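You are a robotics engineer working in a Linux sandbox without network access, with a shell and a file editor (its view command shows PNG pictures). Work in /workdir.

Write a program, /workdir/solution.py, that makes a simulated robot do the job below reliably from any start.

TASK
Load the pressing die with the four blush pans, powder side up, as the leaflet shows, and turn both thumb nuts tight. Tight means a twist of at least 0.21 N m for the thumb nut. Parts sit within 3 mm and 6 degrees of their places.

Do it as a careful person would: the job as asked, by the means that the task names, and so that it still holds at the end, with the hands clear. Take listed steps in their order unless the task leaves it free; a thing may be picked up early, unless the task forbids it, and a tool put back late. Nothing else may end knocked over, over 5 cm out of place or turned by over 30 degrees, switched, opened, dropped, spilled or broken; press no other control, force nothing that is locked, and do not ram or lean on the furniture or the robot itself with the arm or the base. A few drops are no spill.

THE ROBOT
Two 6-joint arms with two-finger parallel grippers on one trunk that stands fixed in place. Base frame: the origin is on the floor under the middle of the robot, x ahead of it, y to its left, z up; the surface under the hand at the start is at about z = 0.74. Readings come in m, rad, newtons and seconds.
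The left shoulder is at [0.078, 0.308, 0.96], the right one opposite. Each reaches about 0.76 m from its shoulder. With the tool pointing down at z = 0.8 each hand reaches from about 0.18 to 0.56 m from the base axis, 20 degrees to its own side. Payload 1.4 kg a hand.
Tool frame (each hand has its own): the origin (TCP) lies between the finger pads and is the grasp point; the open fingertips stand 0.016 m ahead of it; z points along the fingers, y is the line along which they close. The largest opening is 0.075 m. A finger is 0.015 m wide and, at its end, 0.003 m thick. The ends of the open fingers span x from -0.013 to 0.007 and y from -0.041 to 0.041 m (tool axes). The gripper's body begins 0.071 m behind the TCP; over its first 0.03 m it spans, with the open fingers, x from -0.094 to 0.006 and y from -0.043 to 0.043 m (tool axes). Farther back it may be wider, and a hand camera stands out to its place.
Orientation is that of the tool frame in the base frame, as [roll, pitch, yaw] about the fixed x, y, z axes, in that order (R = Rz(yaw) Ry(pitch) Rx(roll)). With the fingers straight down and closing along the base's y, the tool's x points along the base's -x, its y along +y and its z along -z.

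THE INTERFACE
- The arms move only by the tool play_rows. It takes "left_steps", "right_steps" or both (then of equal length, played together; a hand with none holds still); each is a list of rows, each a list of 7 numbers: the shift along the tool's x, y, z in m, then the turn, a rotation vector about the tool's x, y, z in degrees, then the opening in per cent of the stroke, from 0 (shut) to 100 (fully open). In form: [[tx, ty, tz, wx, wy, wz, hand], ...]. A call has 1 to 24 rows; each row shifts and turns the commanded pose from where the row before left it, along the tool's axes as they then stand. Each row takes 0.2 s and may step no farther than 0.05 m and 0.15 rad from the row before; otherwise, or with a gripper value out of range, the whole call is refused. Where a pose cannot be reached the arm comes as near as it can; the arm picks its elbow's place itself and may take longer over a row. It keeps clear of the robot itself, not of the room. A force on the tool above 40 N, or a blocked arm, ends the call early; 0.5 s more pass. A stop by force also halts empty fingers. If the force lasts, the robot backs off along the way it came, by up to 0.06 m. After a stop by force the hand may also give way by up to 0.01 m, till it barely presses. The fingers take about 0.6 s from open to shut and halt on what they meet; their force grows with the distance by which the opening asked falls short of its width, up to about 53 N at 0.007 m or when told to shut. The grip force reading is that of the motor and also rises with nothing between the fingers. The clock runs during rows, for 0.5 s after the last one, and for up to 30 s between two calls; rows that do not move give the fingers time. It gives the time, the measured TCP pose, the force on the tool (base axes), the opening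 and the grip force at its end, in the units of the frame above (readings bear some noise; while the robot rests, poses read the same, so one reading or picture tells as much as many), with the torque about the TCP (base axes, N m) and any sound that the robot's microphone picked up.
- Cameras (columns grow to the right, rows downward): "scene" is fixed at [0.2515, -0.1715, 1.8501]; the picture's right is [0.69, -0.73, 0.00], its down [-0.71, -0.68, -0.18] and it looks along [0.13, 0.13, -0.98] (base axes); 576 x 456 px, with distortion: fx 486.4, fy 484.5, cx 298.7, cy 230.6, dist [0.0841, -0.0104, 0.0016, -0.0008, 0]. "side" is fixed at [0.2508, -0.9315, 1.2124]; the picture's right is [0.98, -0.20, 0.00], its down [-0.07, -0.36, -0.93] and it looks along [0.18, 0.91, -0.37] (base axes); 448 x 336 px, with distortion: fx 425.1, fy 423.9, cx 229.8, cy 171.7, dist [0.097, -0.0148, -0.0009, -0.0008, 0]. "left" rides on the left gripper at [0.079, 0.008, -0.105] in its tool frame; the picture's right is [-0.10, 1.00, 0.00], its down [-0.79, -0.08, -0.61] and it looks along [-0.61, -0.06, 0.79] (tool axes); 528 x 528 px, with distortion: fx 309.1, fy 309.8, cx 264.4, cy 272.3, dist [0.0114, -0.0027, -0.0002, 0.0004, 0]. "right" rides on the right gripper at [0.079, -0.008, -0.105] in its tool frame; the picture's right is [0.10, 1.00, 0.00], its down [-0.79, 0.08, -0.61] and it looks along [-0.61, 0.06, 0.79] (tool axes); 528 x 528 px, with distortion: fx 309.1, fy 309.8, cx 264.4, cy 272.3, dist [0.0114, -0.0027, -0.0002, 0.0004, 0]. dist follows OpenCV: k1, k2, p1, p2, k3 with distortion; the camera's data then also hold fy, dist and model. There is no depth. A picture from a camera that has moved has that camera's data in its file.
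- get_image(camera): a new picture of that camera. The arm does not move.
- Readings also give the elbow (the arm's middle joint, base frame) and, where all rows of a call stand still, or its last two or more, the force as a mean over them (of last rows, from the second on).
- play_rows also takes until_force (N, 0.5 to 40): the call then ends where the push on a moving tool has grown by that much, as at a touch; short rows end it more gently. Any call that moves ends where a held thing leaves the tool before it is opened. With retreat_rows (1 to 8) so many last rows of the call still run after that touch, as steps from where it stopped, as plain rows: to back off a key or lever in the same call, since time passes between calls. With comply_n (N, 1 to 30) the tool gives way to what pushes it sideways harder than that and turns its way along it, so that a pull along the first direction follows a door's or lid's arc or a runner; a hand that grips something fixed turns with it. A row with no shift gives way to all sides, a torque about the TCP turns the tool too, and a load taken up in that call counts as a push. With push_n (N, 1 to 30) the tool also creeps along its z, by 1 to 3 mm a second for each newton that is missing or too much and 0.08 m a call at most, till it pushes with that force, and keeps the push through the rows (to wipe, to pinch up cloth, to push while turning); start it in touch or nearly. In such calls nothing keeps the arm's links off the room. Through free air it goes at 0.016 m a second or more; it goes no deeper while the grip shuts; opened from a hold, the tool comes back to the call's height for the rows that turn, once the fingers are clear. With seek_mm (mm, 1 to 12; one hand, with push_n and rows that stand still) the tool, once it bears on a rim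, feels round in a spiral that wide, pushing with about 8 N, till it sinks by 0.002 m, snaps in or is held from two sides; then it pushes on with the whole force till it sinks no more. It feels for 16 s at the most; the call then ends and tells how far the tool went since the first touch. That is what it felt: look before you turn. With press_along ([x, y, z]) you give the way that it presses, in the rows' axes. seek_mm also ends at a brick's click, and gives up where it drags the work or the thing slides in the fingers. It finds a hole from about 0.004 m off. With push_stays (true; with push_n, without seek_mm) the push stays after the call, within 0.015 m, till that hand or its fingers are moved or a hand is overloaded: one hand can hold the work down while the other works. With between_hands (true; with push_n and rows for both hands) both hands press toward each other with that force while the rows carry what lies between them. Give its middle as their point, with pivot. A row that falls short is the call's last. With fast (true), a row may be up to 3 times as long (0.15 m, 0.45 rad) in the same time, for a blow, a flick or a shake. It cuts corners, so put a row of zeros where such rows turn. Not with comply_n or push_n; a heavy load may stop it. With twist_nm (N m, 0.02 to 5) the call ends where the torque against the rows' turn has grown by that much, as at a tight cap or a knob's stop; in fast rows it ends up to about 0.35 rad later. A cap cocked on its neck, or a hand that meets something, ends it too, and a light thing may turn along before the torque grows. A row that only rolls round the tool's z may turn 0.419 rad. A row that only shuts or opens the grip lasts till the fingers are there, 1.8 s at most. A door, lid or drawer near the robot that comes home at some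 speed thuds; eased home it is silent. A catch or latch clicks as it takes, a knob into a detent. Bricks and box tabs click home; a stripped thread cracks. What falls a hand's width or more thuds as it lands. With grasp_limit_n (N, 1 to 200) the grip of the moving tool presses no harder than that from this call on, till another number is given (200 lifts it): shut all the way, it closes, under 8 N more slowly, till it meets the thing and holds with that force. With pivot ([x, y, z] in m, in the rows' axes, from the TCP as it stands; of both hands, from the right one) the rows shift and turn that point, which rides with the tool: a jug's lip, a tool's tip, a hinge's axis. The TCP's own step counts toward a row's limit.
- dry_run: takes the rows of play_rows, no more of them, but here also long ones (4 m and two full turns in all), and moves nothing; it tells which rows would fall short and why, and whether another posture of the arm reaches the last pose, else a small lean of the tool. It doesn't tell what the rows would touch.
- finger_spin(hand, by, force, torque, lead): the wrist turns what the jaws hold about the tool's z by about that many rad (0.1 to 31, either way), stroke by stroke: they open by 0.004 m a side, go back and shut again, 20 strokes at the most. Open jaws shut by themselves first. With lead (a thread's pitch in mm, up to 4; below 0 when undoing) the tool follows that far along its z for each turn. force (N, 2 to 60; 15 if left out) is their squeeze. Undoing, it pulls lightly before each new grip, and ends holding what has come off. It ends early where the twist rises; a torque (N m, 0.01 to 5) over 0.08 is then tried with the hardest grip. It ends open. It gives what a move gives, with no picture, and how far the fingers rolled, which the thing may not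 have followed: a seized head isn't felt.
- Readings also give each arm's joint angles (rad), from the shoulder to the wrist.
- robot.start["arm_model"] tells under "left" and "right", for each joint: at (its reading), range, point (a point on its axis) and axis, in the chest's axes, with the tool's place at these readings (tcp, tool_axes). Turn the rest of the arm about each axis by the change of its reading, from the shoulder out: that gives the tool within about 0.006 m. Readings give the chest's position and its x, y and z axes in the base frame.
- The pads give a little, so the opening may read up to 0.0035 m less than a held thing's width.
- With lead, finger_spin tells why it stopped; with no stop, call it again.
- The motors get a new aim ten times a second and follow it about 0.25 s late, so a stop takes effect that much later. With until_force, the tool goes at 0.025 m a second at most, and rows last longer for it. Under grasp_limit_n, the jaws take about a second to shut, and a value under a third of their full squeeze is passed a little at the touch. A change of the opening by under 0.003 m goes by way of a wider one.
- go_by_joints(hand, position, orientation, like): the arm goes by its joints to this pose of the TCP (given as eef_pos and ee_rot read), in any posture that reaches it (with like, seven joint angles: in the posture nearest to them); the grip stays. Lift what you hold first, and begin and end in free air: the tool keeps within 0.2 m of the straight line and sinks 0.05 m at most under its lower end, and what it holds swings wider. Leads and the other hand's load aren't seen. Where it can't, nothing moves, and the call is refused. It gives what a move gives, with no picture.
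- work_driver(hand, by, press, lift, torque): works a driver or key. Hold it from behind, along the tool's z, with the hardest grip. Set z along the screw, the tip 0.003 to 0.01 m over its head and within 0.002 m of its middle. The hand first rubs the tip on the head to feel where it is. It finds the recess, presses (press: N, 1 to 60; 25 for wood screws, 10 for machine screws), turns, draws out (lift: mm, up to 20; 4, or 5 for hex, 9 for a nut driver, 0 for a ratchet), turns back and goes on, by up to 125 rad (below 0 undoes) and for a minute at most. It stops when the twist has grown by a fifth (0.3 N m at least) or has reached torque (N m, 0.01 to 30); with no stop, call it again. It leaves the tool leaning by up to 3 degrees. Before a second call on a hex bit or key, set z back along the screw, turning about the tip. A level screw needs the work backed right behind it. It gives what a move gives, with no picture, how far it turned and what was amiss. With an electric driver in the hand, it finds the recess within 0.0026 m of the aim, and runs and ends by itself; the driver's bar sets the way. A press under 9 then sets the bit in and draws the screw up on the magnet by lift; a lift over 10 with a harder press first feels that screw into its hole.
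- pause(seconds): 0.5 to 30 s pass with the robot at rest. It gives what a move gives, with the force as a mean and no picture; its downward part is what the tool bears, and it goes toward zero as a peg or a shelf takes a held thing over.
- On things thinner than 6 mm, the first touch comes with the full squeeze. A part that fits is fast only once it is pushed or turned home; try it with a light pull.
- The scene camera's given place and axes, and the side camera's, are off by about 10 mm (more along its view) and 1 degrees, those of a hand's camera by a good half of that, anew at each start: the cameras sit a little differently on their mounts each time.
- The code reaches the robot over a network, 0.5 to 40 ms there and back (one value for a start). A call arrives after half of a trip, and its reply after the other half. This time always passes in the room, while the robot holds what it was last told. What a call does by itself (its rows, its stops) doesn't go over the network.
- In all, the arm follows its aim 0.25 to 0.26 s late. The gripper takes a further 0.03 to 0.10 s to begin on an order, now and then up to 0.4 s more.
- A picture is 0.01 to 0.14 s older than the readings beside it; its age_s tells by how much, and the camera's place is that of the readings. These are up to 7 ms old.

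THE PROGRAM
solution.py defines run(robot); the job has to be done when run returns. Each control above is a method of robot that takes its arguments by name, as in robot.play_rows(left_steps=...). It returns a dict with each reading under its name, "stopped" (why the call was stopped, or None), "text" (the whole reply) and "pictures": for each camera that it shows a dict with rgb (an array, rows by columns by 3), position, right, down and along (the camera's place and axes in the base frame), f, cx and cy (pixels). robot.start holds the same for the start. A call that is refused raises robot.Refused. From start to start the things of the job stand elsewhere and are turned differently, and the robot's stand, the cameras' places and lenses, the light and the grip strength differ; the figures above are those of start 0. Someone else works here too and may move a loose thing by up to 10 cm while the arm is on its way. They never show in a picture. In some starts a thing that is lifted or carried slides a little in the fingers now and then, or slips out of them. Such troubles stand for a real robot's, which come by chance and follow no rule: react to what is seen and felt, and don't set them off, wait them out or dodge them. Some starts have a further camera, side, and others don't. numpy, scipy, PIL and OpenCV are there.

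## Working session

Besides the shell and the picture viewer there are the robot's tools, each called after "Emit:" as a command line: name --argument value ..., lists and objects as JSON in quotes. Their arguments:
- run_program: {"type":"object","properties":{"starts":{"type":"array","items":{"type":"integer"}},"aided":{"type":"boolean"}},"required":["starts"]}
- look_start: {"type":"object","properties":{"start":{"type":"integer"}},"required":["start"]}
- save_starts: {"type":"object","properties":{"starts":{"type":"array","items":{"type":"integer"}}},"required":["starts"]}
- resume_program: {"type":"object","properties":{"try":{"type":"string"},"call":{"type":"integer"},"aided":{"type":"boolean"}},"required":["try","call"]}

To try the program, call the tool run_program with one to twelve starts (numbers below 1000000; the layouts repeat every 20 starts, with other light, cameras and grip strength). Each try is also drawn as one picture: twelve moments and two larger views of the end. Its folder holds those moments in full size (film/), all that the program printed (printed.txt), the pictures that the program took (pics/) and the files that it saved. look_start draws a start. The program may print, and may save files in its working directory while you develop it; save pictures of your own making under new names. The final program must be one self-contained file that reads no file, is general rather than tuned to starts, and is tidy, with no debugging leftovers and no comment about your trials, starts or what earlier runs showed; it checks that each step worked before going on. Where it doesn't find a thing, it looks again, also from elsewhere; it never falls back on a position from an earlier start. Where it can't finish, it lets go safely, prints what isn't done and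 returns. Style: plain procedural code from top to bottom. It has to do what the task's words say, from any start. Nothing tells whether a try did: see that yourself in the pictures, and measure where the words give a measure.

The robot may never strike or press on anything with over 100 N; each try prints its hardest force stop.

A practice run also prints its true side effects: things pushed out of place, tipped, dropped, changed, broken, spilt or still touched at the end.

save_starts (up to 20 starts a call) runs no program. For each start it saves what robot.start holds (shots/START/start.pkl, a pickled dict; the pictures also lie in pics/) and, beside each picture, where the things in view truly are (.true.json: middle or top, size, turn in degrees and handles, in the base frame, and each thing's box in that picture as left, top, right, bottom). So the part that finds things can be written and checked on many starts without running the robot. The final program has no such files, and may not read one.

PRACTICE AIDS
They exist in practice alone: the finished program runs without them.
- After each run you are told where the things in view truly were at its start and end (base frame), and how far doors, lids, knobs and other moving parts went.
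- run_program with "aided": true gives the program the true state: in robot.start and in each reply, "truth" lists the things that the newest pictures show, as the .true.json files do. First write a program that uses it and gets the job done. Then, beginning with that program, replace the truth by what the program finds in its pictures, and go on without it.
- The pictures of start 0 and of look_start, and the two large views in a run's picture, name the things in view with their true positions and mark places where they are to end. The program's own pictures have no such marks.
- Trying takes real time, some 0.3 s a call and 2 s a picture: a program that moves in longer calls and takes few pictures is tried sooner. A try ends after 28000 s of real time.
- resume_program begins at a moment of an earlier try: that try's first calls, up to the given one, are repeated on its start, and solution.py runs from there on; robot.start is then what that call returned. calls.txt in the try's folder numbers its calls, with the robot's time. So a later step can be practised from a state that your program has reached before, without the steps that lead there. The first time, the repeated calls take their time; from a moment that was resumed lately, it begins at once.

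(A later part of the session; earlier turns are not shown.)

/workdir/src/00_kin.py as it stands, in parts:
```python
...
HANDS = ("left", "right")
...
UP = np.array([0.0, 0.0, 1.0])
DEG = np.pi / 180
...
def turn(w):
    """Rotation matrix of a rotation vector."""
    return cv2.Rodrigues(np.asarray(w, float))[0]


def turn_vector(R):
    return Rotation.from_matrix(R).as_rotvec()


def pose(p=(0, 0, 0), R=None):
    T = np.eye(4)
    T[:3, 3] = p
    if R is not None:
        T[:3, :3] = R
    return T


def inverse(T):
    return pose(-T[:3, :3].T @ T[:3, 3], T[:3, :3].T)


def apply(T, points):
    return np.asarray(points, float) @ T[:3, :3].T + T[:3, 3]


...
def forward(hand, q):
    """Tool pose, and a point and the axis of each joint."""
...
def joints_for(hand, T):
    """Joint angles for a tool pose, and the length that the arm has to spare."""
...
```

```bash
cd /workdir; cat > src/10_cam.py <<'E'

# ---------------------------------------------------------------- cameras

def project(lens, points):
    """Pixels of points that are given in the camera's own axes."""
    f, fy, cx, cy, k1, k2, p1, p2, k3 = lens
    z = np.maximum(points[..., 2], 1e-4)
    x, y = np.clip(points[..., 0] / z, -1.5, 1.5), np.clip(points[..., 1] / z, -1.5, 1.5)
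    r2 = x * x + y * y
    gain = 1 + r2 * (k1 + r2 * (k2 + r2 * k3))
    return np.stack([cx + f * (x * gain + 2 * p1 * x * y + p2 * (r2 + 2 * x * x)),
                     cy + fy * (y * gain + 2 * p2 * x * y + p1 * (r2 + 2 * y * y))], -1)


def sight_lines(lens, pixels):
    """Directions of pixels in the camera's own axes."""
    K = np.array([[lens[0], 0, lens[2]], [0, lens[1], lens[3]], [0, 0, 1]])
    xy = cv2.undistortPoints(np.asarray(pixels, float).reshape(-1, 1, 2), K, np.array(lens[4:])).reshape(-1, 2)
    return np.column_stack([xy, np.ones(len(xy))])


def lens_of(picture):
    dist = list(picture.get("dist", [])) + [0.0] * 5
    return (picture["f"], picture.get("fy", picture["f"]), picture["cx"], picture["cy"], *dist[:5])


def stated_pose(picture):
    axes = np.column_stack([picture["right"], picture["down"], picture["along"]])
    return pose(picture["position"], Rotation.from_matrix(axes).as_matrix())


def sample(image, pixels):
    pixels = np.asarray(pixels, np.float32)
    if pixels.ndim == 2:
        return sample(image, pixels[None])[0]
    return cv2.remap(image, pixels[..., 0], pixels[..., 1], cv2.INTER_LINEAR, borderMode=cv2.BORDER_REPLICATE)

E
cat > dev.py <<'E'
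import glob,pickle,sys,os,json
for _f in sorted(glob.glob('/workdir/src/*.py')): exec(compile(open(_f).read(),_f,'exec'))
np.set_printoptions(precision=4,suppress=True,linewidth=200)
def load_log(run):
    return pickle.load(open(f'/workdir/runs/{run}/log.pkl','rb'))
def shots_of(run):
    log,notes=load_log(run);out=[];last=None
    for i,(n,k,rep) in enumerate(log):
        if 'clock' in rep: last=rep
        for c,p in rep['pictures'].items():
            p=dict(p);p['rgb']=cv2.imdecode(p['rgb'],1);out.append(dict(i=i,cam=c,pic=p,rep=last,truth=rep.get('truth')))
    return out
def start_of(i): return pickle.load(open(f'/workdir/shots/{i}/start.pkl','rb'))
def truth_of(i):
    th={}
    for f in glob.glob(f'/workdir/shots/{i}/pics/*.true.json'):
        for t in json.load(open(f))['things']: th[(t['name'],tuple(t['centre']))]=t
    return list(th.values())
def save(n,rgb,sc=1):
    if sc!=1: rgb=cv2.resize(rgb,None,fx=sc,fy=sc,interpolation=cv2.INTER_CUBIC if sc>1 else cv2.INTER_AREA)
    cv2.imwrite(f'/workdir/tmp/{n}.png',np.ascontiguousarray(rgb[...,::-1]) if rgb.ndim==3 else rgb)
def grid(ims,cols):
    H=max(i.shape[0] for i in ims);W=max(i.shape[1] for i in ims)
    M=np.zeros(((len(ims)+cols-1)//cols*H,cols*W,3),np.uint8)
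    for k,i in enumerate(ims): M[k//cols*H:k//cols*H+i.shape[0],k%cols*W:k%cols*W+i.shape[1]]=i
    return M
def rd(rep,h): return pose(rep[h+'_eef_pos'],Rotation.from_euler('xyz',rep[h+'_ee_rot']).as_matrix())
E
cat > tmp/t.py <<'E'
exec(open('/workdir/dev.py').read())
S=shots_of('005_start2')
p=[s for s in S if s['cam']=='scene'][1]['pic']
xs=np.arange(.85,.35,-.0005);ys=np.arange(.45,-.35,-.0005)
P=np.stack([*np.meshgrid(xs,ys,indexing='ij'),np.full((len(xs),len(ys)),.765)],-1)
im=cv2.remap(p['rgb'],project(lens_of(p),apply(inverse(stated_pose(p)),P)).astype('f4'),None,cv2.INTER_CUBIC)
save('a',im)
for s in S[5:17]:
    h=s['cam'];D=inverse(rd(s['rep'],h))@stated_pose(s['pic']);q=np.delete(s['rep'][h+'_joint angles'],2)
    print(D[:3,3],turn_vector(D[:3,:3]),(forward(h,q)[0]-rd(s['rep'],h))[:3,3],s['rep']['chest position'])
E
python3 tmp/t.py
```

```text
[ 0.0793  0.0066 -0.1052] [-0.4974 -0.5467  1.5999] [-0.0001 -0.     -0.0003] [0.0, 0.0003, 0.9602]
[ 0.0792  0.0068 -0.105 ] [-0.4971 -0.5463  1.6022] [-0.0002 -0.0004 -0.0003] [0.0, 0.0003, 0.9602]
[ 0.0799  0.0083 -0.1055] [-0.4976 -0.5495  1.6016] [0.0003 0.0002 0.0004] [0.0, 0.0003, 0.9602]
[ 0.0791  0.0071 -0.1052] [-0.497  -0.5472  1.6022] [ 0.0003 -0.0001  0.0008] [0.0, 0.0003, 0.9602]
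[ 0.0795  0.0085 -0.105 ] [-0.4952 -0.5485  1.6015] [-0.0004  0.0002 -0.0004] [0.0, 0.0003, 0.9602]
[ 0.0791  0.0084 -0.1052] [-0.4957 -0.5474  1.6015] [ 0.0001 -0.0003 -0.0006] [0.0, 0.0003, 0.9602]
[ 0.0794  0.0087 -0.105 ] [-0.4942 -0.5484  1.6009] [-0.0002  0.0001 -0.0003] [0.0, 0.0003, 0.9602]
[ 0.0792  0.0085 -0.1054] [-0.4953 -0.5482  1.601 ] [ 0.0001 -0.0003  0.0002] [0.0, 0.0003, 0.9602]
[ 0.0792  0.0088 -0.1053] [-0.4948 -0.5488  1.6014] [-0.0001  0.0001  0.0004] [0.0, 0.0003, 0.9602]
[ 0.0793  0.0082 -0.1052] [-0.4948 -0.5481  1.6019] [-0.0004 -0.0002  0.0004] [0.0, 0.0003, 0.9602]
[ 0.0791  0.0087 -0.1051] [-0.4943 -0.5484  1.6016] [-0.0003  0.0002 -0.0001] [0.0, 0.0003, 0.9602]
[ 0.08    0.0078 -0.1053] [-0.498  -0.5483  1.601 ] [-0.0002  0.0003 -0.0004] [0.0, 0.0003, 0.9602]
```

View /workdir/tmp/a.png

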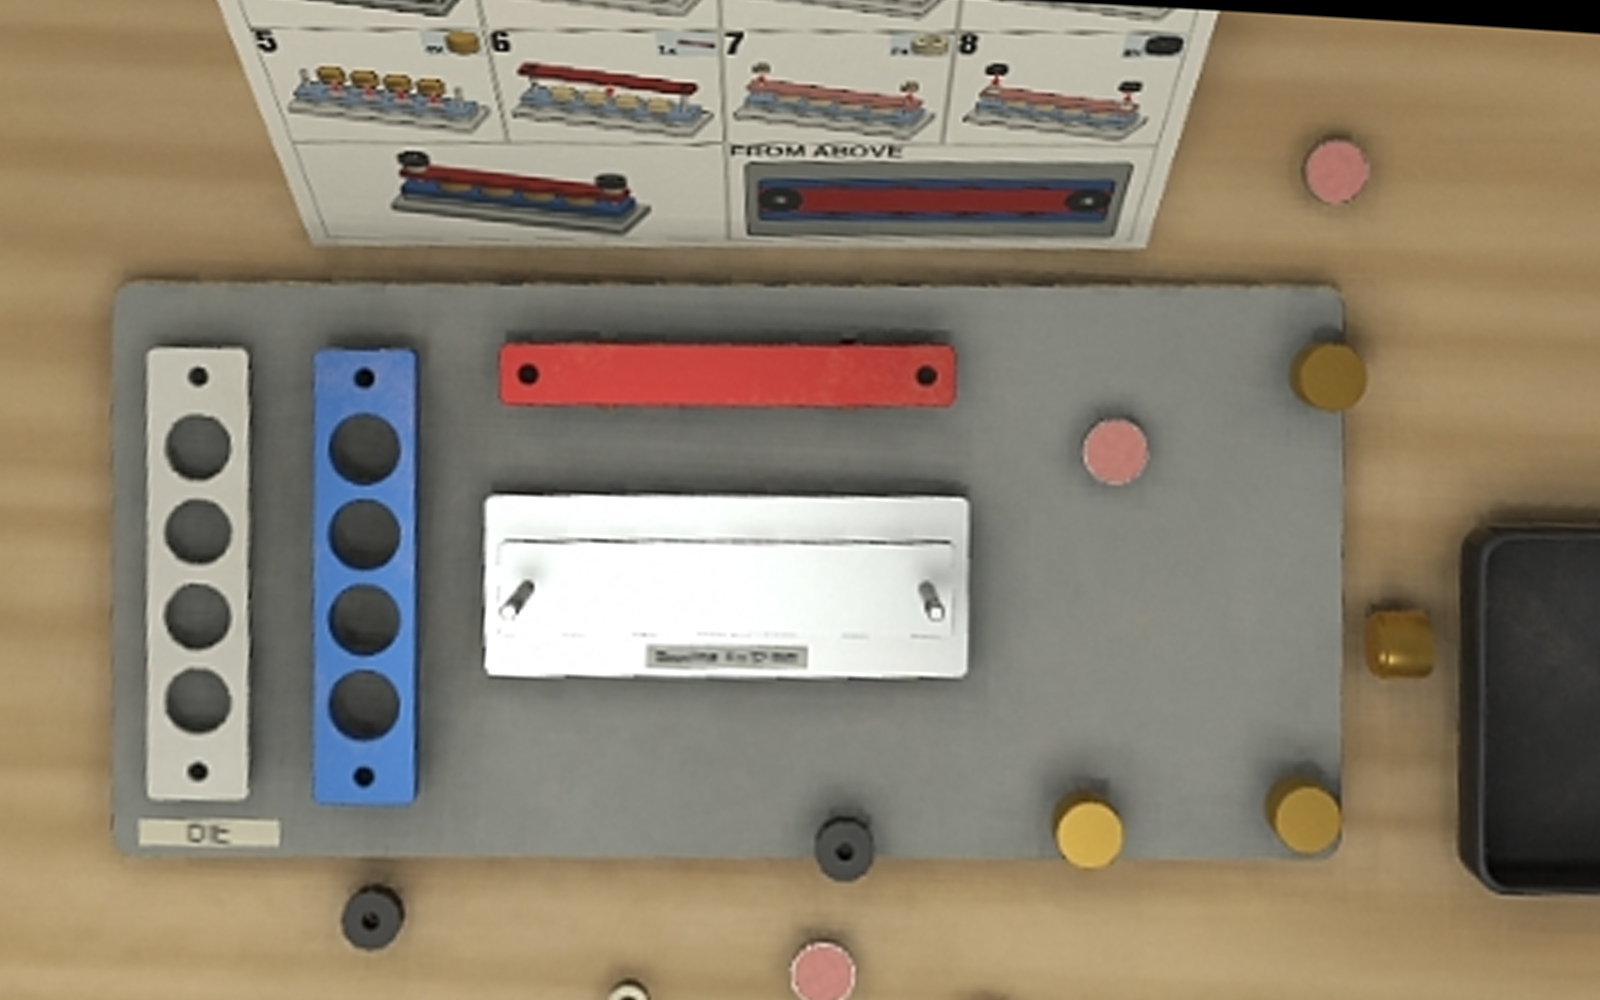

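```bash
cd /workdir; cat > src/20_shapes.py <<'E'

# ---------------------------------------------------------------- shapes

def slab(half, z, corner=0.001, at=(0.0, 0.0), holes=(), rims=(1.0, 1.0), gap=0.003):
    """A plate with round corners and holes, with sample points along its lower and upper rim."""
    inner = np.array(half) - corner
    points, normals, lengths = [], [], []
    for k in range(4):
        out, across = np.round([np.cos(k * np.pi / 2), np.sin(k * np.pi / 2)]), np.round([-np.sin(k * np.pi / 2), np.cos(k * np.pi / 2)])
        length = 2 * inner[1 - k % 2]
        count = int(round(length / gap))
        for i in range(count):
            points.append(out * half + across * length * ((i + 0.5) / count - 0.5))
            normals.append(out)
            lengths.append(length / count)
        count = 0 if corner < 0.0035 else 4 if corner < 0.009 else 12
        for a in (k + (np.arange(count) + 0.5) / max(count, 1)) * np.pi / 2:
            normals.append(np.array([np.cos(a), np.sin(a)]))
            points.append((out + across) * inner + corner * normals[-1])
            lengths.append(corner * np.pi / 2 / count)
    for x, y, r in holes:
        count = 20 if r < 0.008 else 40
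        for a in np.arange(count) * 2 * np.pi / count:
            normals.append(-np.array([np.cos(a), np.sin(a)]))
            points.append([x, y] - r * normals[-1])
            lengths.append(2 * np.pi * r / count)
    points, normals, lengths = np.array(points) + at, np.array(normals), np.array(lengths)[:, None]
    ones = np.ones_like(lengths)
    rim = [np.hstack([points, height * ones, normals[:, ::-1] * [-1, 1] * lengths, 0 * ones, weight * ones])
           for height, weight in zip(z, rims) if weight > 0]
    return {"half": np.array(half), "z": z, "corner": corner, "at": np.array(at), "holes": holes,
            "rim": np.vstack(rim) if rim else np.zeros((0, 7))}


def disc(radius, z, at=(0.0, 0.0), bore=0.0, rims=(1.0, 1.0)):
    return slab((radius, radius), z, radius, at, [(0.0, 0.0, bore)] if bore else [], rims)


def outside_flat(solid, xy, holes=True):
    """Distance from a solid's outline, below zero within it."""
    xy = xy - solid["at"]
    d = np.abs(xy) - (solid["half"] - solid["corner"])
    d = np.hypot(np.maximum(d[..., 0], 0), np.maximum(d[..., 1], 0)) + np.minimum(np.maximum(d[..., 0], d[..., 1]), 0) - solid["corner"]
    for x, y, r in solid["holes"] if holes else ():
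        d = np.maximum(d, r - np.hypot(xy[..., 0] - x, xy[..., 1] - y))
    return d


def outside(solid, points):
    flat = outside_flat(solid, points[..., :2])
    tall = np.maximum(solid["z"][0] - points[..., 2], points[..., 2] - solid["z"][1])
    return np.hypot(np.maximum(flat, 0), np.maximum(tall, 0)) + np.minimum(np.maximum(flat, tall), 0)


def hidden_by(solid, points, eye, grow):
    """Which points a solid, grown by so much, hides from the eye."""
    low = np.append(solid["at"] - solid["half"], solid["z"][0]) - grow
    high = np.append(solid["at"] + solid["half"], solid["z"][1]) + grow
    hidden = np.zeros(len(points), bool)
    if high[2] <= low[2]:
        return hidden
    ray = eye - points + 1e-12
    a, b = (low - points) / ray, (high - points) / ray
    enter, leave = np.maximum(np.minimum(a, b).max(1), 0), np.minimum(np.maximum(a, b).min(1), 1)
    hit = np.flatnonzero(enter < leave)
    if len(hit):
        s = enter[hit, None] + (leave - enter)[hit, None] * np.linspace(0, 1, 14)
        hidden[hit] = (outside_flat(solid, points[hit, None, :2] + s[..., None] * ray[hit, None, :2]) < grow).any(1)
    return hidden


def edges_of(shape, eye):
    """Edge samples of a shape that the eye sees: point, tangent (as long as the sample) and weight."""
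    rows = [solid["rim"] for solid in shape]
    for solid in shape:
        (z0, z1), r = solid["z"], solid["corner"]
        count = int((z1 - z0) / 0.002)
        for signs in ((1, 1), (1, -1), (-1, 1), (-1, -1)) if count else ():
            middle = solid["at"] + (solid["half"] - r) * signs
            away = eye[:2] - middle
            if np.hypot(*away) < 1.5 * r:
                continue
            for a in np.arctan2(away[1], away[0]) + np.array([1, -1]) * np.arccos(r / np.hypot(*away)):
                normal = np.array([np.cos(a), np.sin(a)])
                if np.all(normal * signs >= 0):
                    upright = np.tile([*(middle + r * normal), 0, 0, 0, (z1 - z0) / count, 1], (count, 1))
                    upright[:, 2] = z0 + (z1 - z0) * (np.arange(count) + 0.5) / count
                    rows.append(upright)
    rows = np.vstack(rows)
    seen = np.ones(len(rows), bool)
    for solid in shape:
        seen &= ~hidden_by(solid, rows[:, :3], eye, -0.00012)
    return rows, seen

E
cat > calib.py <<'E'
exec(open('/workdir/dev.py').read())
G=dict(bx=.144,by=.308,bcx=0.,bcy=0.,slabz=.012,platz=.020,platx=.023,platy=.112,postr=.004,posty=.098,top=.0895,sx=.045,sy=.12,
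  nh=.0165,ns=.0046,gh=.0172,gs=.0046,bs=.0046,hy=.098,pitch=.042,lx=-.038,lhx=.006,lhy=.04,l2x=-.131,l2y=.26,l2hx=.007,l2hy=.035,thr=.004)
def world(G,y0,gy=.178):
    def holes(r,s): return [(0,G['hy']*k,s) for k in(-1,1)]+([(0,G['pitch']*k,r) for k in(-1.5,-.5,.5,1.5)] if r else [])
    die=[slab((G['sx'],G['sy']),(0,G['slabz']),.003,(-.005,0),rims=(.5,1),gap=.00301),slab((G['platx'],G['platy']),(G['slabz'],G['platz']),.002,rims=(.5,1),gap=.00301),slab((G['lhx'],G['lhy']),(G['slabz'],G['slabz']+.0002),.0001,(G['lx'],0),rims=(0,1))]
    for k in(-1,1): die+=[disc(G['postr'],(G['platz'],.0669),(0,k*G['posty']),rims=(0,0)),disc(G['thr'],(.0669,G['top']),(0,k*G['posty']),rims=(0,1))]
    board=[slab((G['bx'],G['by']),(-.012,0),.0085,(G['bcx'],G['bcy']),rims=(0,1),gap=.006),slab((G['l2hx'],G['l2hy']),(0,.0002),.0001,(G['l2x'],G['l2y']),rims=(0,1))]
    Rz=turn(UP*np.pi/2)
    return [(die,pose([.55,y0,.752])),(board,pose([.55,y0,.752])),
      ([slab((.025,.112),(-.003,.003),.003,holes=holes(G['nh'],G['ns']))],pose([.55,y0+.262,.763],Rz)),
      ([slab((.025,.112),(-.007,.007),.003,holes=holes(G['gh'],G['gs']))],pose([.55,y0+.178,.767],Rz)),
      ([slab((.015,.112),(-.006,.006),.003,holes=holes(0,G['bs']))],pose([.65,y0,.766]))]
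def visible(W,C,lens,mask,ids=False):
    out=[];I=[]
    for k,(sh,T) in enumerate(W):
        rows,seen=edges_of(sh,apply(inverse(T),C[:3,3]));r=rows[seen].copy()
        r[:,:3]=apply(T,r[:,:3]);r[:,3:6]=r[:,3:6]@T[:3,:3].T
        pc=apply(inverse(C),r[:,:3]);uv=project(lens,pc)
        ok=(pc[:,2]>.03)&(uv>3).all(1)&(uv<np.array(mask.shape[::-1])-4).all(1)
        ok[ok]=~mask[uv[ok,1].astype(int),uv[ok,0].astype(int)]
        r=r[ok]
        for j,(s2,T2) in enumerate(W):
            if j!=k and j!=1 and len(r):
                for s in s2: r=r[~hidden_by(s,apply(inverse(T2),r[:,:3]),apply(inverse(T2),C[:3,3]),.001)]
        out.append(r);I+=[k]*len(r)
    return (np.vstack(out),np.array(I)) if ids else np.vstack(out)
def normals(rows,C,lens):
    Ci=inverse(C);uv=project(lens,apply(Ci,rows[:,:3]));t=project(lens,apply(Ci,rows[:,:3]+rows[:,3:6]*.1))-uv
    L=np.linalg.norm(t,axis=1)+1e-9;t/=L[:,None];return uv,t,t[:,::-1]*[1,-1],L*10
def search(img,uv,t,n,R):
    s=np.arange(-R-1.5,R+1.51,.5);P=uv[:,None]+s[None,:,None]*n[:,None]
    prof=sum(sample(img,P+k*t[:,None]) for k in(-1.2,0,1.2))/3
    g=np.linalg.norm(prof[:,4:]-prof[:,:-4]+prof[:,3:-1]-prof[:,1:-3],axis=2)/2;s=s[2:-2]
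    a,b,c=g[:,:-2],g[:,1:-1],g[:,2:]
    pk=(b>a)&(b>=c)&(b>8)
    off=s[1:-1]+.25*(a-c)/np.minimum(a-2*b+c,-1e-6)*pk
    return off,np.where(pk,b,0)
def refine(img,W,C,lens,mask,Rs=(10,6,4,3,3)):
    for R in Rs:
        rows,I=visible(W,C,lens,mask,True);uv,t,n,L=normals(rows,C,lens)
        off,g=search(img,uv,t,n,R);g=g*(g>.3*g.max(1,keepdims=True))
        pc=apply(inverse(C),rows[:,:3])
        D=np.stack([((project(lens,pc+1e-5*e)-uv)*n).sum(1)/1e-5 for e in np.eye(3)],1)
        J=-np.hstack([D,np.cross(pc,D)]);x=np.zeros(6)
        for sg in np.geomspace(R/2,max(R/6,.5),6):
            res=off-(J@x)[:,None];sc=np.sqrt(g)/(1+(res/sg/2)**2);k=sc.argmax(1);ar=np.arange(len(k))
            o=off[ar,k];gg=g[ar,k];w=rows[:,6]*np.minimum(L/3,1)*gg**2/(gg**2+20**2)/(1+(res[ar,k]/sg)**2)**2
            H=J.T@(J*w[:,None]);x=np.linalg.solve(H+np.diag([1e4]*3+[4e2]*3),J.T@(w*o))
        tgt=uv+o[:,None]*n;C=C@pose(x[:3],turn(x[3:]))
    r=o-J@x
    return C,dict(H=H,rows=rows,I=I,tgt=tgt,n=n,w=w,r=r,J=J,good=((abs(r)<.8)&(gg>0)).mean(),D=D@C[:3,:3].T,g=gg)
def coarse(img,W,C,lens,mask):
    sm=cv2.resize(img,None,fx=.5,fy=.5,interpolation=cv2.INTER_AREA);gx=cv2.Sobel(sm,-1,1,0)/4;gy=cv2.Sobel(sm,-1,0,1)/4
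    mag=np.sqrt((gx**2+gy**2).sum(2));maps=[];B=34
    for a in np.arange(8)*np.pi/8:
        d=np.linalg.norm(gx*np.cos(a)+gy*np.sin(a),axis=2);m=((d/(mag+1e-3))**8*mag**2/(mag**2+30**2)).astype('f4')*~mask[::2,::2]
        m=cv2.GaussianBlur(m,(0,0),1.3)-cv2.GaussianBlur(m,(0,0),5);maps.append(np.pad(m,B))
    win=np.lib.stride_tricks.sliding_window_view(np.array(maps),(2*B+1,2*B+1),(1,2))
    rows=visible(W,C,lens,mask&False)[::2];best=[]
    for ro in np.arange(-7.5,8,1.5)*DEG:
      for dz in(-.016,-.008,0,.008,.016):
        C2=C@pose([0,0,dz],turn([0,0,ro]));uv,t,n,L=normals(rows,C2,lens);ok=(uv>0).all(1)&(uv<np.array(mask.shape[::-1])-2).all(1)
        b=np.round(np.arctan2(n[ok,1],n[ok,0])/np.pi*8).astype(int)%8;p=(uv[ok]/2).astype(int)
        S=np.tensordot(np.minimum(L[ok]/4,1).astype('f4'),win[b,p[:,1],p[:,0]],1);iy,ix=np.unravel_index(S.argmax(),S.shape)
        m=uv[ok].mean(0);a,b=map(unit,sight_lines(lens,[m,m+2*np.array([ix-B,iy-B])]))
        w=np.cross(b,a);w-=a*w[2]/a[2]*0
        best.append((S.max(),C2@pose(R=turn(w))))
    best.sort(key=lambda x:-x[0]);return [b[1] for b in best[:4]]
def draw(rgb,W,C,lens,mask,sc=2):
    im=cv2.resize(rgb,None,fx=sc,fy=sc,interpolation=cv2.INTER_CUBIC)
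    for u in normals(visible(W,C,lens,mask),C,lens)[0]: cv2.circle(im,tuple(np.round(((u+.5)*sc-.5)*16).astype(int)),12,(0,255,0),-1,cv2.LINE_AA,4)
    return im
E
cat > tmp/t.py <<'E'
exec(open('/workdir/calib.py').read())
out=[]
for run,y0 in(('005_start2',.09),('005_start20',-.06),('005_start25',.14)):
    S=shots_of(run);W=world(G,y0)
    for h in HANDS:
        ss=[s for s in S if s['cam']==h][1:-5]
        st=np.array([s['pic']['rgb'].max(2) for s in ss]);mask=cv2.dilate((np.percentile(st,85,axis=0)<95).astype('u1'),np.ones((9,9)))>0
        mask[430:]=True;gs=[]
        for s in ss:
            img=s['pic']['rgb'].astype('f4');lens=lens_of(s['pic'])
            C,inf=max((refine(img,W,c,lens,mask) for c in coarse(img,W,stated_pose(s['pic']),lens,mask)[:2]),key=lambda x:x[1]['w'].sum())
            s.update(C=C,mask=mask,run=run,y0=y0,good=inf['good'],H=inf['H']);out.append(s);gs.append(round(inf['good'],2))
        print(run,h,np.array(gs),flush=True)
pickle.dump(out,open('tmp/cal.pkl','wb'))
E
time python3 tmp/t.py
```

```text
005_start2 left [0.63 0.62 0.66 0.46 0.77 0.77 0.78 0.76 0.77 0.76 0.77 0.7  0.68 0.63 0.65 0.69 0.63 0.74 0.67 0.49 0.71 0.57 0.69 0.64 0.73 0.76 0.63 0.47 0.6  0.78 0.72 0.72 0.72 0.73 0.77 0.73 0.58 0.7 ]
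005_start2 right [0.56 0.54 0.66 0.61 0.49 0.49 0.49 0.5  0.51 0.49 0.49 0.66 0.51 0.32 0.65 0.54 0.59 0.53 0.33 0.64 0.63 0.64 0.62 0.66 0.59 0.58 0.6  0.57 0.62 0.6  0.66 0.72 0.62 0.63 0.58 0.64 0.67 0.68]
005_start20 left [0.52 0.64 0.6  0.66 0.54 0.45 0.46 0.45 0.45 0.45 0.45 0.58 0.67 0.49 0.72 0.54 0.63 0.65 0.69 0.67 0.57 0.69 0.64 0.69 0.73 0.65 0.69 0.7  0.66 0.66 0.63 0.66 0.67 0.67 0.76 0.72 0.58 0.68]
005_start20 right [0.62 0.64 0.59 0.69 0.68 0.68 0.67 0.67 0.67 0.67 0.66 0.68 0.61 0.64 0.74 0.73 0.6  0.66 0.67 0.59 0.67 0.72 0.73 0.71 0.68 0.61 0.69 0.63 0.66 0.74 0.62 0.69 0.74 0.64 0.69 0.69 0.62 0.74]
005_start25 left [0.71 0.68 0.64 0.71 0.67 0.66 0.66 0.67 0.67 0.66 0.67 0.69 0.68 0.64 0.65 0.67 0.7  0.61 0.65 0.56 0.67 0.59 0.67 0.57 0.66 0.67 0.62 0.53 0.71 0.66 0.68 0.68 0.72 0.63 0.72 0.67 0.62 0.64]
005_start25 right [0.58 0.6  0.73 0.64 0.59 0.58 0.57 0.58 0.58 0.57 0.59 0.58 0.39 0.66 0.64 0.52 0.66 0.57 0.62 0.61 0.57 0.61 0.47 0.64 0.64 0.61 0.59 0.69 0.56 0.62 0.6  0.62 0.62 0.71 0.4  0.54 0.58 0.66]
real	1m8.703s
user	1m59.955s
sys	0m0.560s
```

```bash
cd /workdir; cat > tmp/t2.py <<'E'
exec(open('/workdir/calib.py').read())
from scipy.spatial import cKDTree
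out=pickle.load(open('tmp/cal.pkl','rb'))
if os.path.exists('tmp/G.pkl'): G.update(pickle.load(open('tmp/G.pkl','rb')))
free=[k for k in G if k not in('hy',)]
def allrows(W,C):
    return np.vstack([apply(T,edges_of(sh,apply(inverse(T),C[:3,3]))[0][:,:3]) for sh,T in W])
hb=hidden_by
for it in range(4):
    Ws={y:world(G,y) for y in(.09,-.06,.14)};Wp={y:[world({**G,k:G[k]+1e-6},y) for k in free] for y in Ws}
    A=np.eye(len(free))*1e5;b=np.zeros(len(free))
    for s in out[it%3::3]:
        img=s['pic']['rgb'].astype('f4');lens=lens_of(s['pic'])
        s['C'],inf=refine(img,Ws[s['y0']],s['C'],lens,s['mask'],[(8,8),(6,6),(6,4),(4,3)][it])
        hidden_by=lambda so,p,e,g:np.zeros(len(p),bool)
        Jg=[]
        for W in Wp[s['y0']]:
            P=allrows(W,s['C']);d=P[cKDTree(P).query(inf['rows'][:,:3])[1]]
            if not Jg: P0=allrows(Ws[s['y0']],s['C']);d0=P0[cKDTree(P0).query(inf['rows'][:,:3])[1]]
            d=(d-d0)/1e-6;d[np.abs(d).max(1)>3]=0;Jg.append((d*inf['D']).sum(1))
        hidden_by=hb
        Jg=np.array(Jg).T;J=inf['J'];w=inf['w']
        Jg=Jg-J@np.linalg.solve(inf['H'],J.T@(Jg*w[:,None]));A+=Jg.T@(Jg*w[:,None]);b+=Jg.T@(w*inf['r'])
    x=np.linalg.solve(A,b)*1.5
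    for k,v in zip(free,x): G[k]+=v
    print({k:round(float(G[k])*1000,2) for k in G},flush=True)
W={y:world(G,y) for y in(.09,-.06,.14)}
for s in out:
    s['C'],inf=refine(s['pic']['rgb'].astype('f4'),W[s['y0']],s['C'],lens_of(s['pic']),s['mask']);s['good']=inf['good'];s['H']=inf['H']
print(np.percentile([s['good'] for s in out],[0,5,25,50,75]))
pickle.dump(out,open('tmp/cal.pkl','wb'));pickle.dump(G,open('tmp/G.pkl','wb'))
near=sorted(out,key=lambda s:np.linalg.norm(s['C'][:3,3]-[.55,s['y0'],.78]))
save('a',grid([draw(s['pic']['rgb'],W[s['y0']],s['C'],lens_of(s['pic']),s['mask'],1.8)[:760] for s in near[0:40:10]],2))
E
time OMP_NUM_THREADS=1 python3 tmp/t2.py
```

```text
{'bx': 144.05, 'by': 308.95, 'bcx': 0.19, 'bcy': -0.34, 'slabz': 13.78, 'platz': 19.57, 'platx': 23.45, 'platy': 111.72, 'postr': 3.87, 'posty': 98.07, 'top': 90.01, 'sx': 44.88, 'sy': 119.88, 'nh': 16.33, 'ns': 4.39, 'gh': 17.33, 'gs': 4.51, 'bs': 4.14, 'hy': 98.0, 'pitch': 42.05, 'lx': -39.32, 'lhx': 6.04, 'lhy': 40.17, 'l2x': -132.06, 'l2y': 260.17, 'l2hx': 6.54, 'l2hy': 35.26, 'thr': 3.78}
{'bx': 144.07, 'by': 308.95, 'bcx': 0.24, 'bcy': -0.34, 'slabz': 13.87, 'platz': 19.03, 'platx': 23.45, 'platy': 111.6, 'postr': 3.78, 'posty': 97.99, 'top': 89.96, 'sx': 45.01, 'sy': 119.87, 'nh': 16.32, 'ns': 4.4, 'gh': 17.28, 'gs': 4.47, 'bs': 4.09, 'hy': 98.0, 'pitch': 42.04, 'lx': -39.48, 'lhx': 6.13, 'lhy': 40.19, 'l2x': -131.85, 'l2y': 260.18, 'l2hx': 6.63, 'l2hy': 35.22, 'thr': 3.69}
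{'bx': 144.1, 'by': 309.0, 'bcx': 0.3, 'bcy': -0.27, 'slabz': 13.84, 'platz': 18.8, 'platx': 23.37, 'platy': 111.47, 'postr': 3.8, 'posty': 97.9, 'top': 89.95, 'sx': 44.98, 'sy': 119.9, 'nh': 16.29, 'ns': 4.36, 'gh': 17.23, 'gs': 4.46, 'bs': 4.08, 'hy': 98.0, 'pitch': 42.05, 'lx': -39.44, 'lhx': 6.13, 'lhy': 40.15, 'l2x': -131.88, 'l2y': 260.02, 'l2hx': 6.61, 'l2hy': 35.09, 'thr': 3.64}
{'bx': 144.11, 'by': 309.12, 'bcx': 0.34, 'bcy': -0.24, 'slabz': 13.87, 'platz': 18.62, 'platx': 23.32, 'platy': 111.45, 'postr': 3.79, 'posty': 97.91, 'top': 90.08, 'sx': 45.02, 'sy': 119.87, 'nh': 16.26, 'ns': 4.37, 'gh': 17.23, 'gs': 4.44, 'bs': 4.11, 'hy': 98.0, 'pitch': 42.07, 'lx': -39.45, 'lhx': 6.14, 'lhy': 40.15, 'l2x': -131.9, 'l2y': 260.27, 'l2hx': 6.61, 'l2hy': 35.29, 'thr': 3.64}
[0.3913 0.5942 0.6535 0.6969 0.7356]
real	0m46.039s
user	0m45.221s
sys	0m0.760s
```

View /workdir/tmp/a.png

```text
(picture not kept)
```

```bash
cd /workdir; cat > kinfit.py <<'E'
exec(open('/workdir/calib.py').read())
G.update(pickle.load(open('/workdir/tmp/G.pkl','rb')))
def gravity(h,q):
    T,P,A=forward(h,q)
    pts=[((P[1]+P[2])/2,1.2,1),((P[2]+P[3])/2,.85,2),((P[3]+P[4])/2,.46,3),(P[4],.36,4),(apply(T,[-.04,0,-.1]),.7,5)]
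    return np.array([sum(np.cross(p-P[j],[0,0,-9.81*m])@A[j] for p,m,l in pts if l>=j) for j in range(6)])
def se3(x): return pose(x[:3],turn(x[3:]))
def log6(T): return np.r_[T[:3,3],turn_vector(T[:3,:3])]
def predict(h,q,x,X0,g):
    return se3(x[18:24])@forward(h,q+x[6:12]+x[12:18]*g)[0]@X0@se3(x[:6])
def kinfit(ss,h,src,sig):
    Ds=[inverse(rd(s['rep'],h))@stated_pose(s['pic']) for s in ss]
    X0=se3(np.mean([log6(D) for D in Ds],0))
    Q={'cam':[joints_for(h,stated_pose(s['pic'])@inverse(X0))[0] for s in ss],'tcp':[joints_for(h,rd(s['rep'],h))[0] for s in ss],'q':[np.delete(s['rep'][h+'_joint angles'],2) for s in ss]}[src]
    gs=[gravity(h,q) for q in Q]
    def errs(x):
        E=[]
        for s,q,g in zip(ss,Q,gs):
            A=predict(h,q,x,X0,g)@inverse(X0);B=s['C']@inverse(X0);E.append(np.r_[B[:3,3]-A[:3,3],turn_vector(B[:3,:3]@A[:3,:3].T)])
        return np.array(E)
    f=lambda u:np.r_[(errs(u*sig)/([.0005]*3+[.002]*3)).ravel(),u*.5]
    u=least_squares(f,np.zeros(24),loss='soft_l1',max_nfev=20).x;u=least_squares(f,u,loss='cauchy',max_nfev=15).x
    return u*sig,errs(u*sig),[predict(h,q,u*sig,X0,g) for q,g in zip(Q,gs)],Q,X0
SIG=np.array([.006]*3+[.02]*3+[.03]*5+[1e-6]+[.02]*6+[1e-6]*6)
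E
cat > tmp/t3.py <<'E'
exec(open('/workdir/kinfit.py').read())
out=pickle.load(open('tmp/cal.pkl','rb'))
np.set_printoptions(precision=2)
for run in sorted({s['run'] for s in out}):
  for h in HANDS:
    ss=[s for s in out if s['run']==run and s['cam']==h];W=world(G,ss[0]['y0'])
    for it in range(2):
        x,E,P,Q,X0=kinfit(ss,h,'cam',SIG)
        for s,C in zip(ss,P):
            s['C'],inf=refine(s['pic']['rgb'].astype('f4'),W,C,lens_of(s['pic']),s['mask'],(5,3,3));s['good']=inf['good'];s['H']=inf['H']
    print(run,h,'X0',log6(X0)*1000)
    for src in('cam','tcp','q'):
        x,E,P,Q,X0=kinfit(ss,h,src,SIG);print(' ',src,'mad',np.median(abs(E),0)*1483,'rms',E.std(0)*1000)
    print('  eye',x[:6]*1000,'off',x[6:12]*1000,'flex',x[12:18]*1000)
    S2=SIG.copy();S2[18:]=.005;x,E,P,Q,X0=kinfit(ss,h,'cam',S2);print('  base',x[18:]*1000,'mad',np.median(abs(E),0)*1483,flush=True)
pickle.dump(out,open('tmp/cal.pkl','wb'))
E
time OMP_NUM_THREADS=1 python3 tmp/t3.py
```

```text
005_start2 left X0 [  79.59    7.77 -105.15 -496.95 -547.98 1601.36]
  cam mad [0.6  1.22 0.62 1.93 3.68 2.82] rms [1.1  1.04 1.03 2.67 3.56 2.23]
  tcp mad [0.69 1.25 0.6  2.74 4.03 2.72] rms [1.18 1.09 1.05 2.86 4.15 2.32]
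  q mad [0.75 1.34 0.73 2.09 3.86 3.08] rms [1.16 1.18 1.17 2.91 3.36 2.35]
  eye [ -3.64   1.64  -2.29   5.69  12.88 -12.24] off [  0.98 -32.49 109.94 -49.4   -3.54   0.  ] flex [ -0.     1.19 -12.68   4.71 -11.53  -1.38]
  base [  9.     4.73  -3.32   5.3  -14.49  -1.05] mad [0.42 0.76 0.33 1.31 0.88 2.48]
005_start2 right X0 [  79.14   -8.16 -104.42 -533.94 -484.38 1414.88]
  cam mad [0.68 1.27 0.6  3.69 3.43 1.77] rms [1.29 1.37 1.36 5.04 6.82 3.56]
  tcp mad [0.65 1.   0.61 3.41 2.87 2.21] rms [1.31 1.39 1.35 5.25 7.21 3.57]
  q mad [0.67 1.23 0.56 4.25 3.83 2.15] rms [1.44 1.47 1.37 4.65 6.39 3.64]
  eye [ -0.54   1.43  15.66 -10.39 -15.47  27.7 ] off [-17.7   28.23 -93.54  49.14 -15.05  -0.  ] flex [  0.    -1.04  12.94   7.15 -20.79   9.12]
  base [ 23.9   -3.57  -0.86   0.04 -16.2    0.78] mad [0.73 0.48 0.47 1.09 1.74 2.13]
005_start20 left X0 [  79.44    8.36 -105.32 -495.84 -547.94 1600.02]
  cam mad [1.62 1.35 1.01 2.42 6.71 3.21] rms [1.87 2.82 2.08 4.66 6.43 4.32]
  tcp mad [1.8  1.38 1.14 1.63 7.36 3.13] rms [1.96 2.75 1.87 4.89 6.98 4.34]
  q mad [1.57 1.11 0.91 2.42 9.14 2.88] rms [1.85 2.62 1.78 5.32 7.1  4.31]
  eye [ -1.16  -3.02  -7.75   0.58  20.82 -31.43] off [ 11.89 -80.94  82.08 -75.09  11.52   0.  ] flex [ 0.    4.06 -3.11  7.32  0.15 11.28]
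  base [-5.69  1.54  0.72  0.97 -9.09  1.33] mad [0.54 0.8  0.41 1.24 1.78 2.14]
005_start20 right X0 [  81.06   -8.38 -103.42 -532.49 -484.27 1414.49]
  cam mad [1.29 1.9  2.09 2.37 2.98 3.53] rms [ 2.61  1.95  2.71  5.98 12.51  6.98]
  tcp mad [1.78 1.97 1.48 2.23 2.71 3.37] rms [ 2.54  2.09  2.34  6.11 13.19  6.83]
  q mad [1.52 2.05 1.25 3.73 3.01 3.98] rms [ 2.54  2.19  2.12  6.18 13.29  7.09]
  eye [ -0.31  15.31  -1.55  -0.46 -12.3   47.35] off [  10.6   -71.16  145.43 -129.53    5.27    0.  ] flex [ -0.     3.94 -13.06  19.81   2.48  -1.72]
  base [-8.62 -0.64  1.13  1.31 -2.03 -1.28] mad [2.29 1.26 0.54 1.26 3.13 3.32]
005_start25 left X0 [  78.94    8.08 -104.76 -495.97 -547.67 1602.72]
  cam mad [0.97 1.42 0.67 3.34 1.79 2.78] rms [0.99 1.91 1.48 4.19 2.58 2.26]
  tcp mad [0.86 1.41 0.79 2.88 2.05 3.33] rms [0.95 1.91 1.64 4.44 2.72 2.5 ]
  q mad [1.01 1.8  0.63 4.23 2.29 2.42] rms [0.97 2.   1.25 4.86 3.64 2.53]
  eye [ -2.5    2.22  -7.67   0.52  16.3  -24.9 ] off [ -8.53  54.28 -26.63  56.47   5.46   0.  ] flex [  0.    -1.91  -4.81  11.83 -39.89 114.38]
  base [ 30.07  -2.56  -3.97  -1.51 -21.07  -0.97] mad [0.6  0.85 0.28 1.06 1.02 2.38]
005_start25 right X0 [  79.82   -7.6  -104.63 -532.79 -483.72 1416.68]
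  cam mad [1.69 1.67 2.37 3.63 1.87 2.2 ] rms [1.94 3.13 3.51 4.42 5.   4.29]
  tcp mad [1.36 2.09 2.3  3.59 2.6  1.7 ] rms [1.97 2.99 3.35 4.5  4.8  4.3 ]
  q mad [1.05 2.04 1.99 4.15 1.95 2.37] rms [2.2  2.91 3.29 4.86 4.99 4.22]
  eye [-13.89  -0.02  -5.93  -0.84  41.11 -44.06] off [  -7.13   65.94 -228.64  113.35   25.85    0.  ] flex [ -0.    -1.15  28.23 -25.4  -39.71   9.39]
  base [ 35.83   4.29  -2.47   5.17 -20.52   1.2 ] mad [0.62 0.83 0.54 1.34 2.45 2.78]
real	2m13.567s
user	2m12.851s
sys	0m0.504s
```

```bash
cd /workdir; cat > tmp/t4.py <<'E'
exec(open('/workdir/kinfit.py').read())
out=pickle.load(open('tmp/cal.pkl','rb'))
for run in sorted({s['run'] for s in out}):
  for h in HANDS:
    ss=[s for s in out if s['run']==run and s['cam']==h];W=world(G,ss[0]['y0'])
    lens=np.array(ss[0].get('lens',lens_of(ss[0]['pic'])))
    for it in range(4):
        A=np.zeros((8,8));b=np.zeros(8)
        for s in ss[it%2::2] if it<3 else ss:
            s['C'],inf=refine(s['pic']['rgb'].astype('f4'),W,s['C'],lens,s['mask'],(5,3));s['good']=inf['good'];s['H']=inf['H'];s['lens']=lens
            pc=apply(inverse(s['C']),inf['rows'][:,:3])
            Jg=np.array([((project(lens+1e-4*e,pc)-project(lens,pc))*inf['n']).sum(1)/1e-4 for e in np.eye(9)[:8]]).T
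            J=inf['J'];w=inf['w'];Jg=Jg-J@np.linalg.solve(inf['H'],J.T@(Jg*w[:,None]));A+=Jg.T@(Jg*w[:,None]);b+=Jg.T@(w*inf['r'])
        lens=lens+np.r_[np.linalg.solve(A,b)*1.2,0]
    print(run,h,lens,np.mean([s['good'] for s in ss]),flush=True)
pickle.dump(out,open('tmp/cal.pkl','wb'))
E
time OMP_NUM_THREADS=1 python3 tmp/t4.py
```

```text
005_start2 left [310.1005 309.7609 264.0632 273.592    0.0112  -0.0025  -0.       0.0003   0.    ] 0.7291835371876005
005_start2 right [311.09   310.6149 264.4853 275.6024   0.0105  -0.0017   0.0001   0.0008   0.    ] 0.6196252616855915
005_start20 left [309.4491 309.7394 264.4654 272.5351   0.0108  -0.001    0.001    0.001    0.    ] 0.6766755957360336
005_start20 right [309.7049 310.277  264.6294 272.4198   0.0128  -0.0032   0.0007   0.0007   0.    ] 0.6059487919537058
005_start25 left [312.3651 310.3921 263.5405 277.3196   0.0111  -0.0018   0.0001  -0.0004   0.    ] 0.6875465143029247
005_start25 right [311.4761 310.0606 264.3902 276.9882   0.0108  -0.0031   0.0005   0.0007   0.    ] 0.6198416329177243
real	0m15.977s
user	0m15.723s
sys	0m0.200s
```

```bash
cd /workdir; cat > tmp/t5.py <<'E'
exec(open('/workdir/kinfit.py').read())
out=pickle.load(open('tmp/cal.pkl','rb'))
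ss=[s for s in out if s['run']=='005_start25' and s['cam']=='left'];W=world(G,.14)
ims=[]
for s in (ss[0],ss[15]):
    lens=lens_of(s['pic']);C,inf=refine(s['pic']['rgb'].astype('f4'),W,s['C'],lens,s['mask'],(8,5,3,3))
    sc=3.5;im=cv2.resize(s['pic']['rgb'],None,fx=sc,fy=sc,interpolation=cv2.INTER_CUBIC)
    for u,r,g in zip(normals(inf['rows'],C,lens)[0],inf['r'],inf['g']):
        cv2.circle(im,tuple(np.round(((u+.5)*sc-.5)*16).astype(int)),16,(0,255,0) if abs(r)<.6 and g>0 else (255,255,0) if g>0 else (255,0,255),-1,cv2.LINE_AA,4)
    ims.append(im[:1000])
save('a',grid(ims,1))
E
python3 tmp/t5.py
```

```text
(no output)
```

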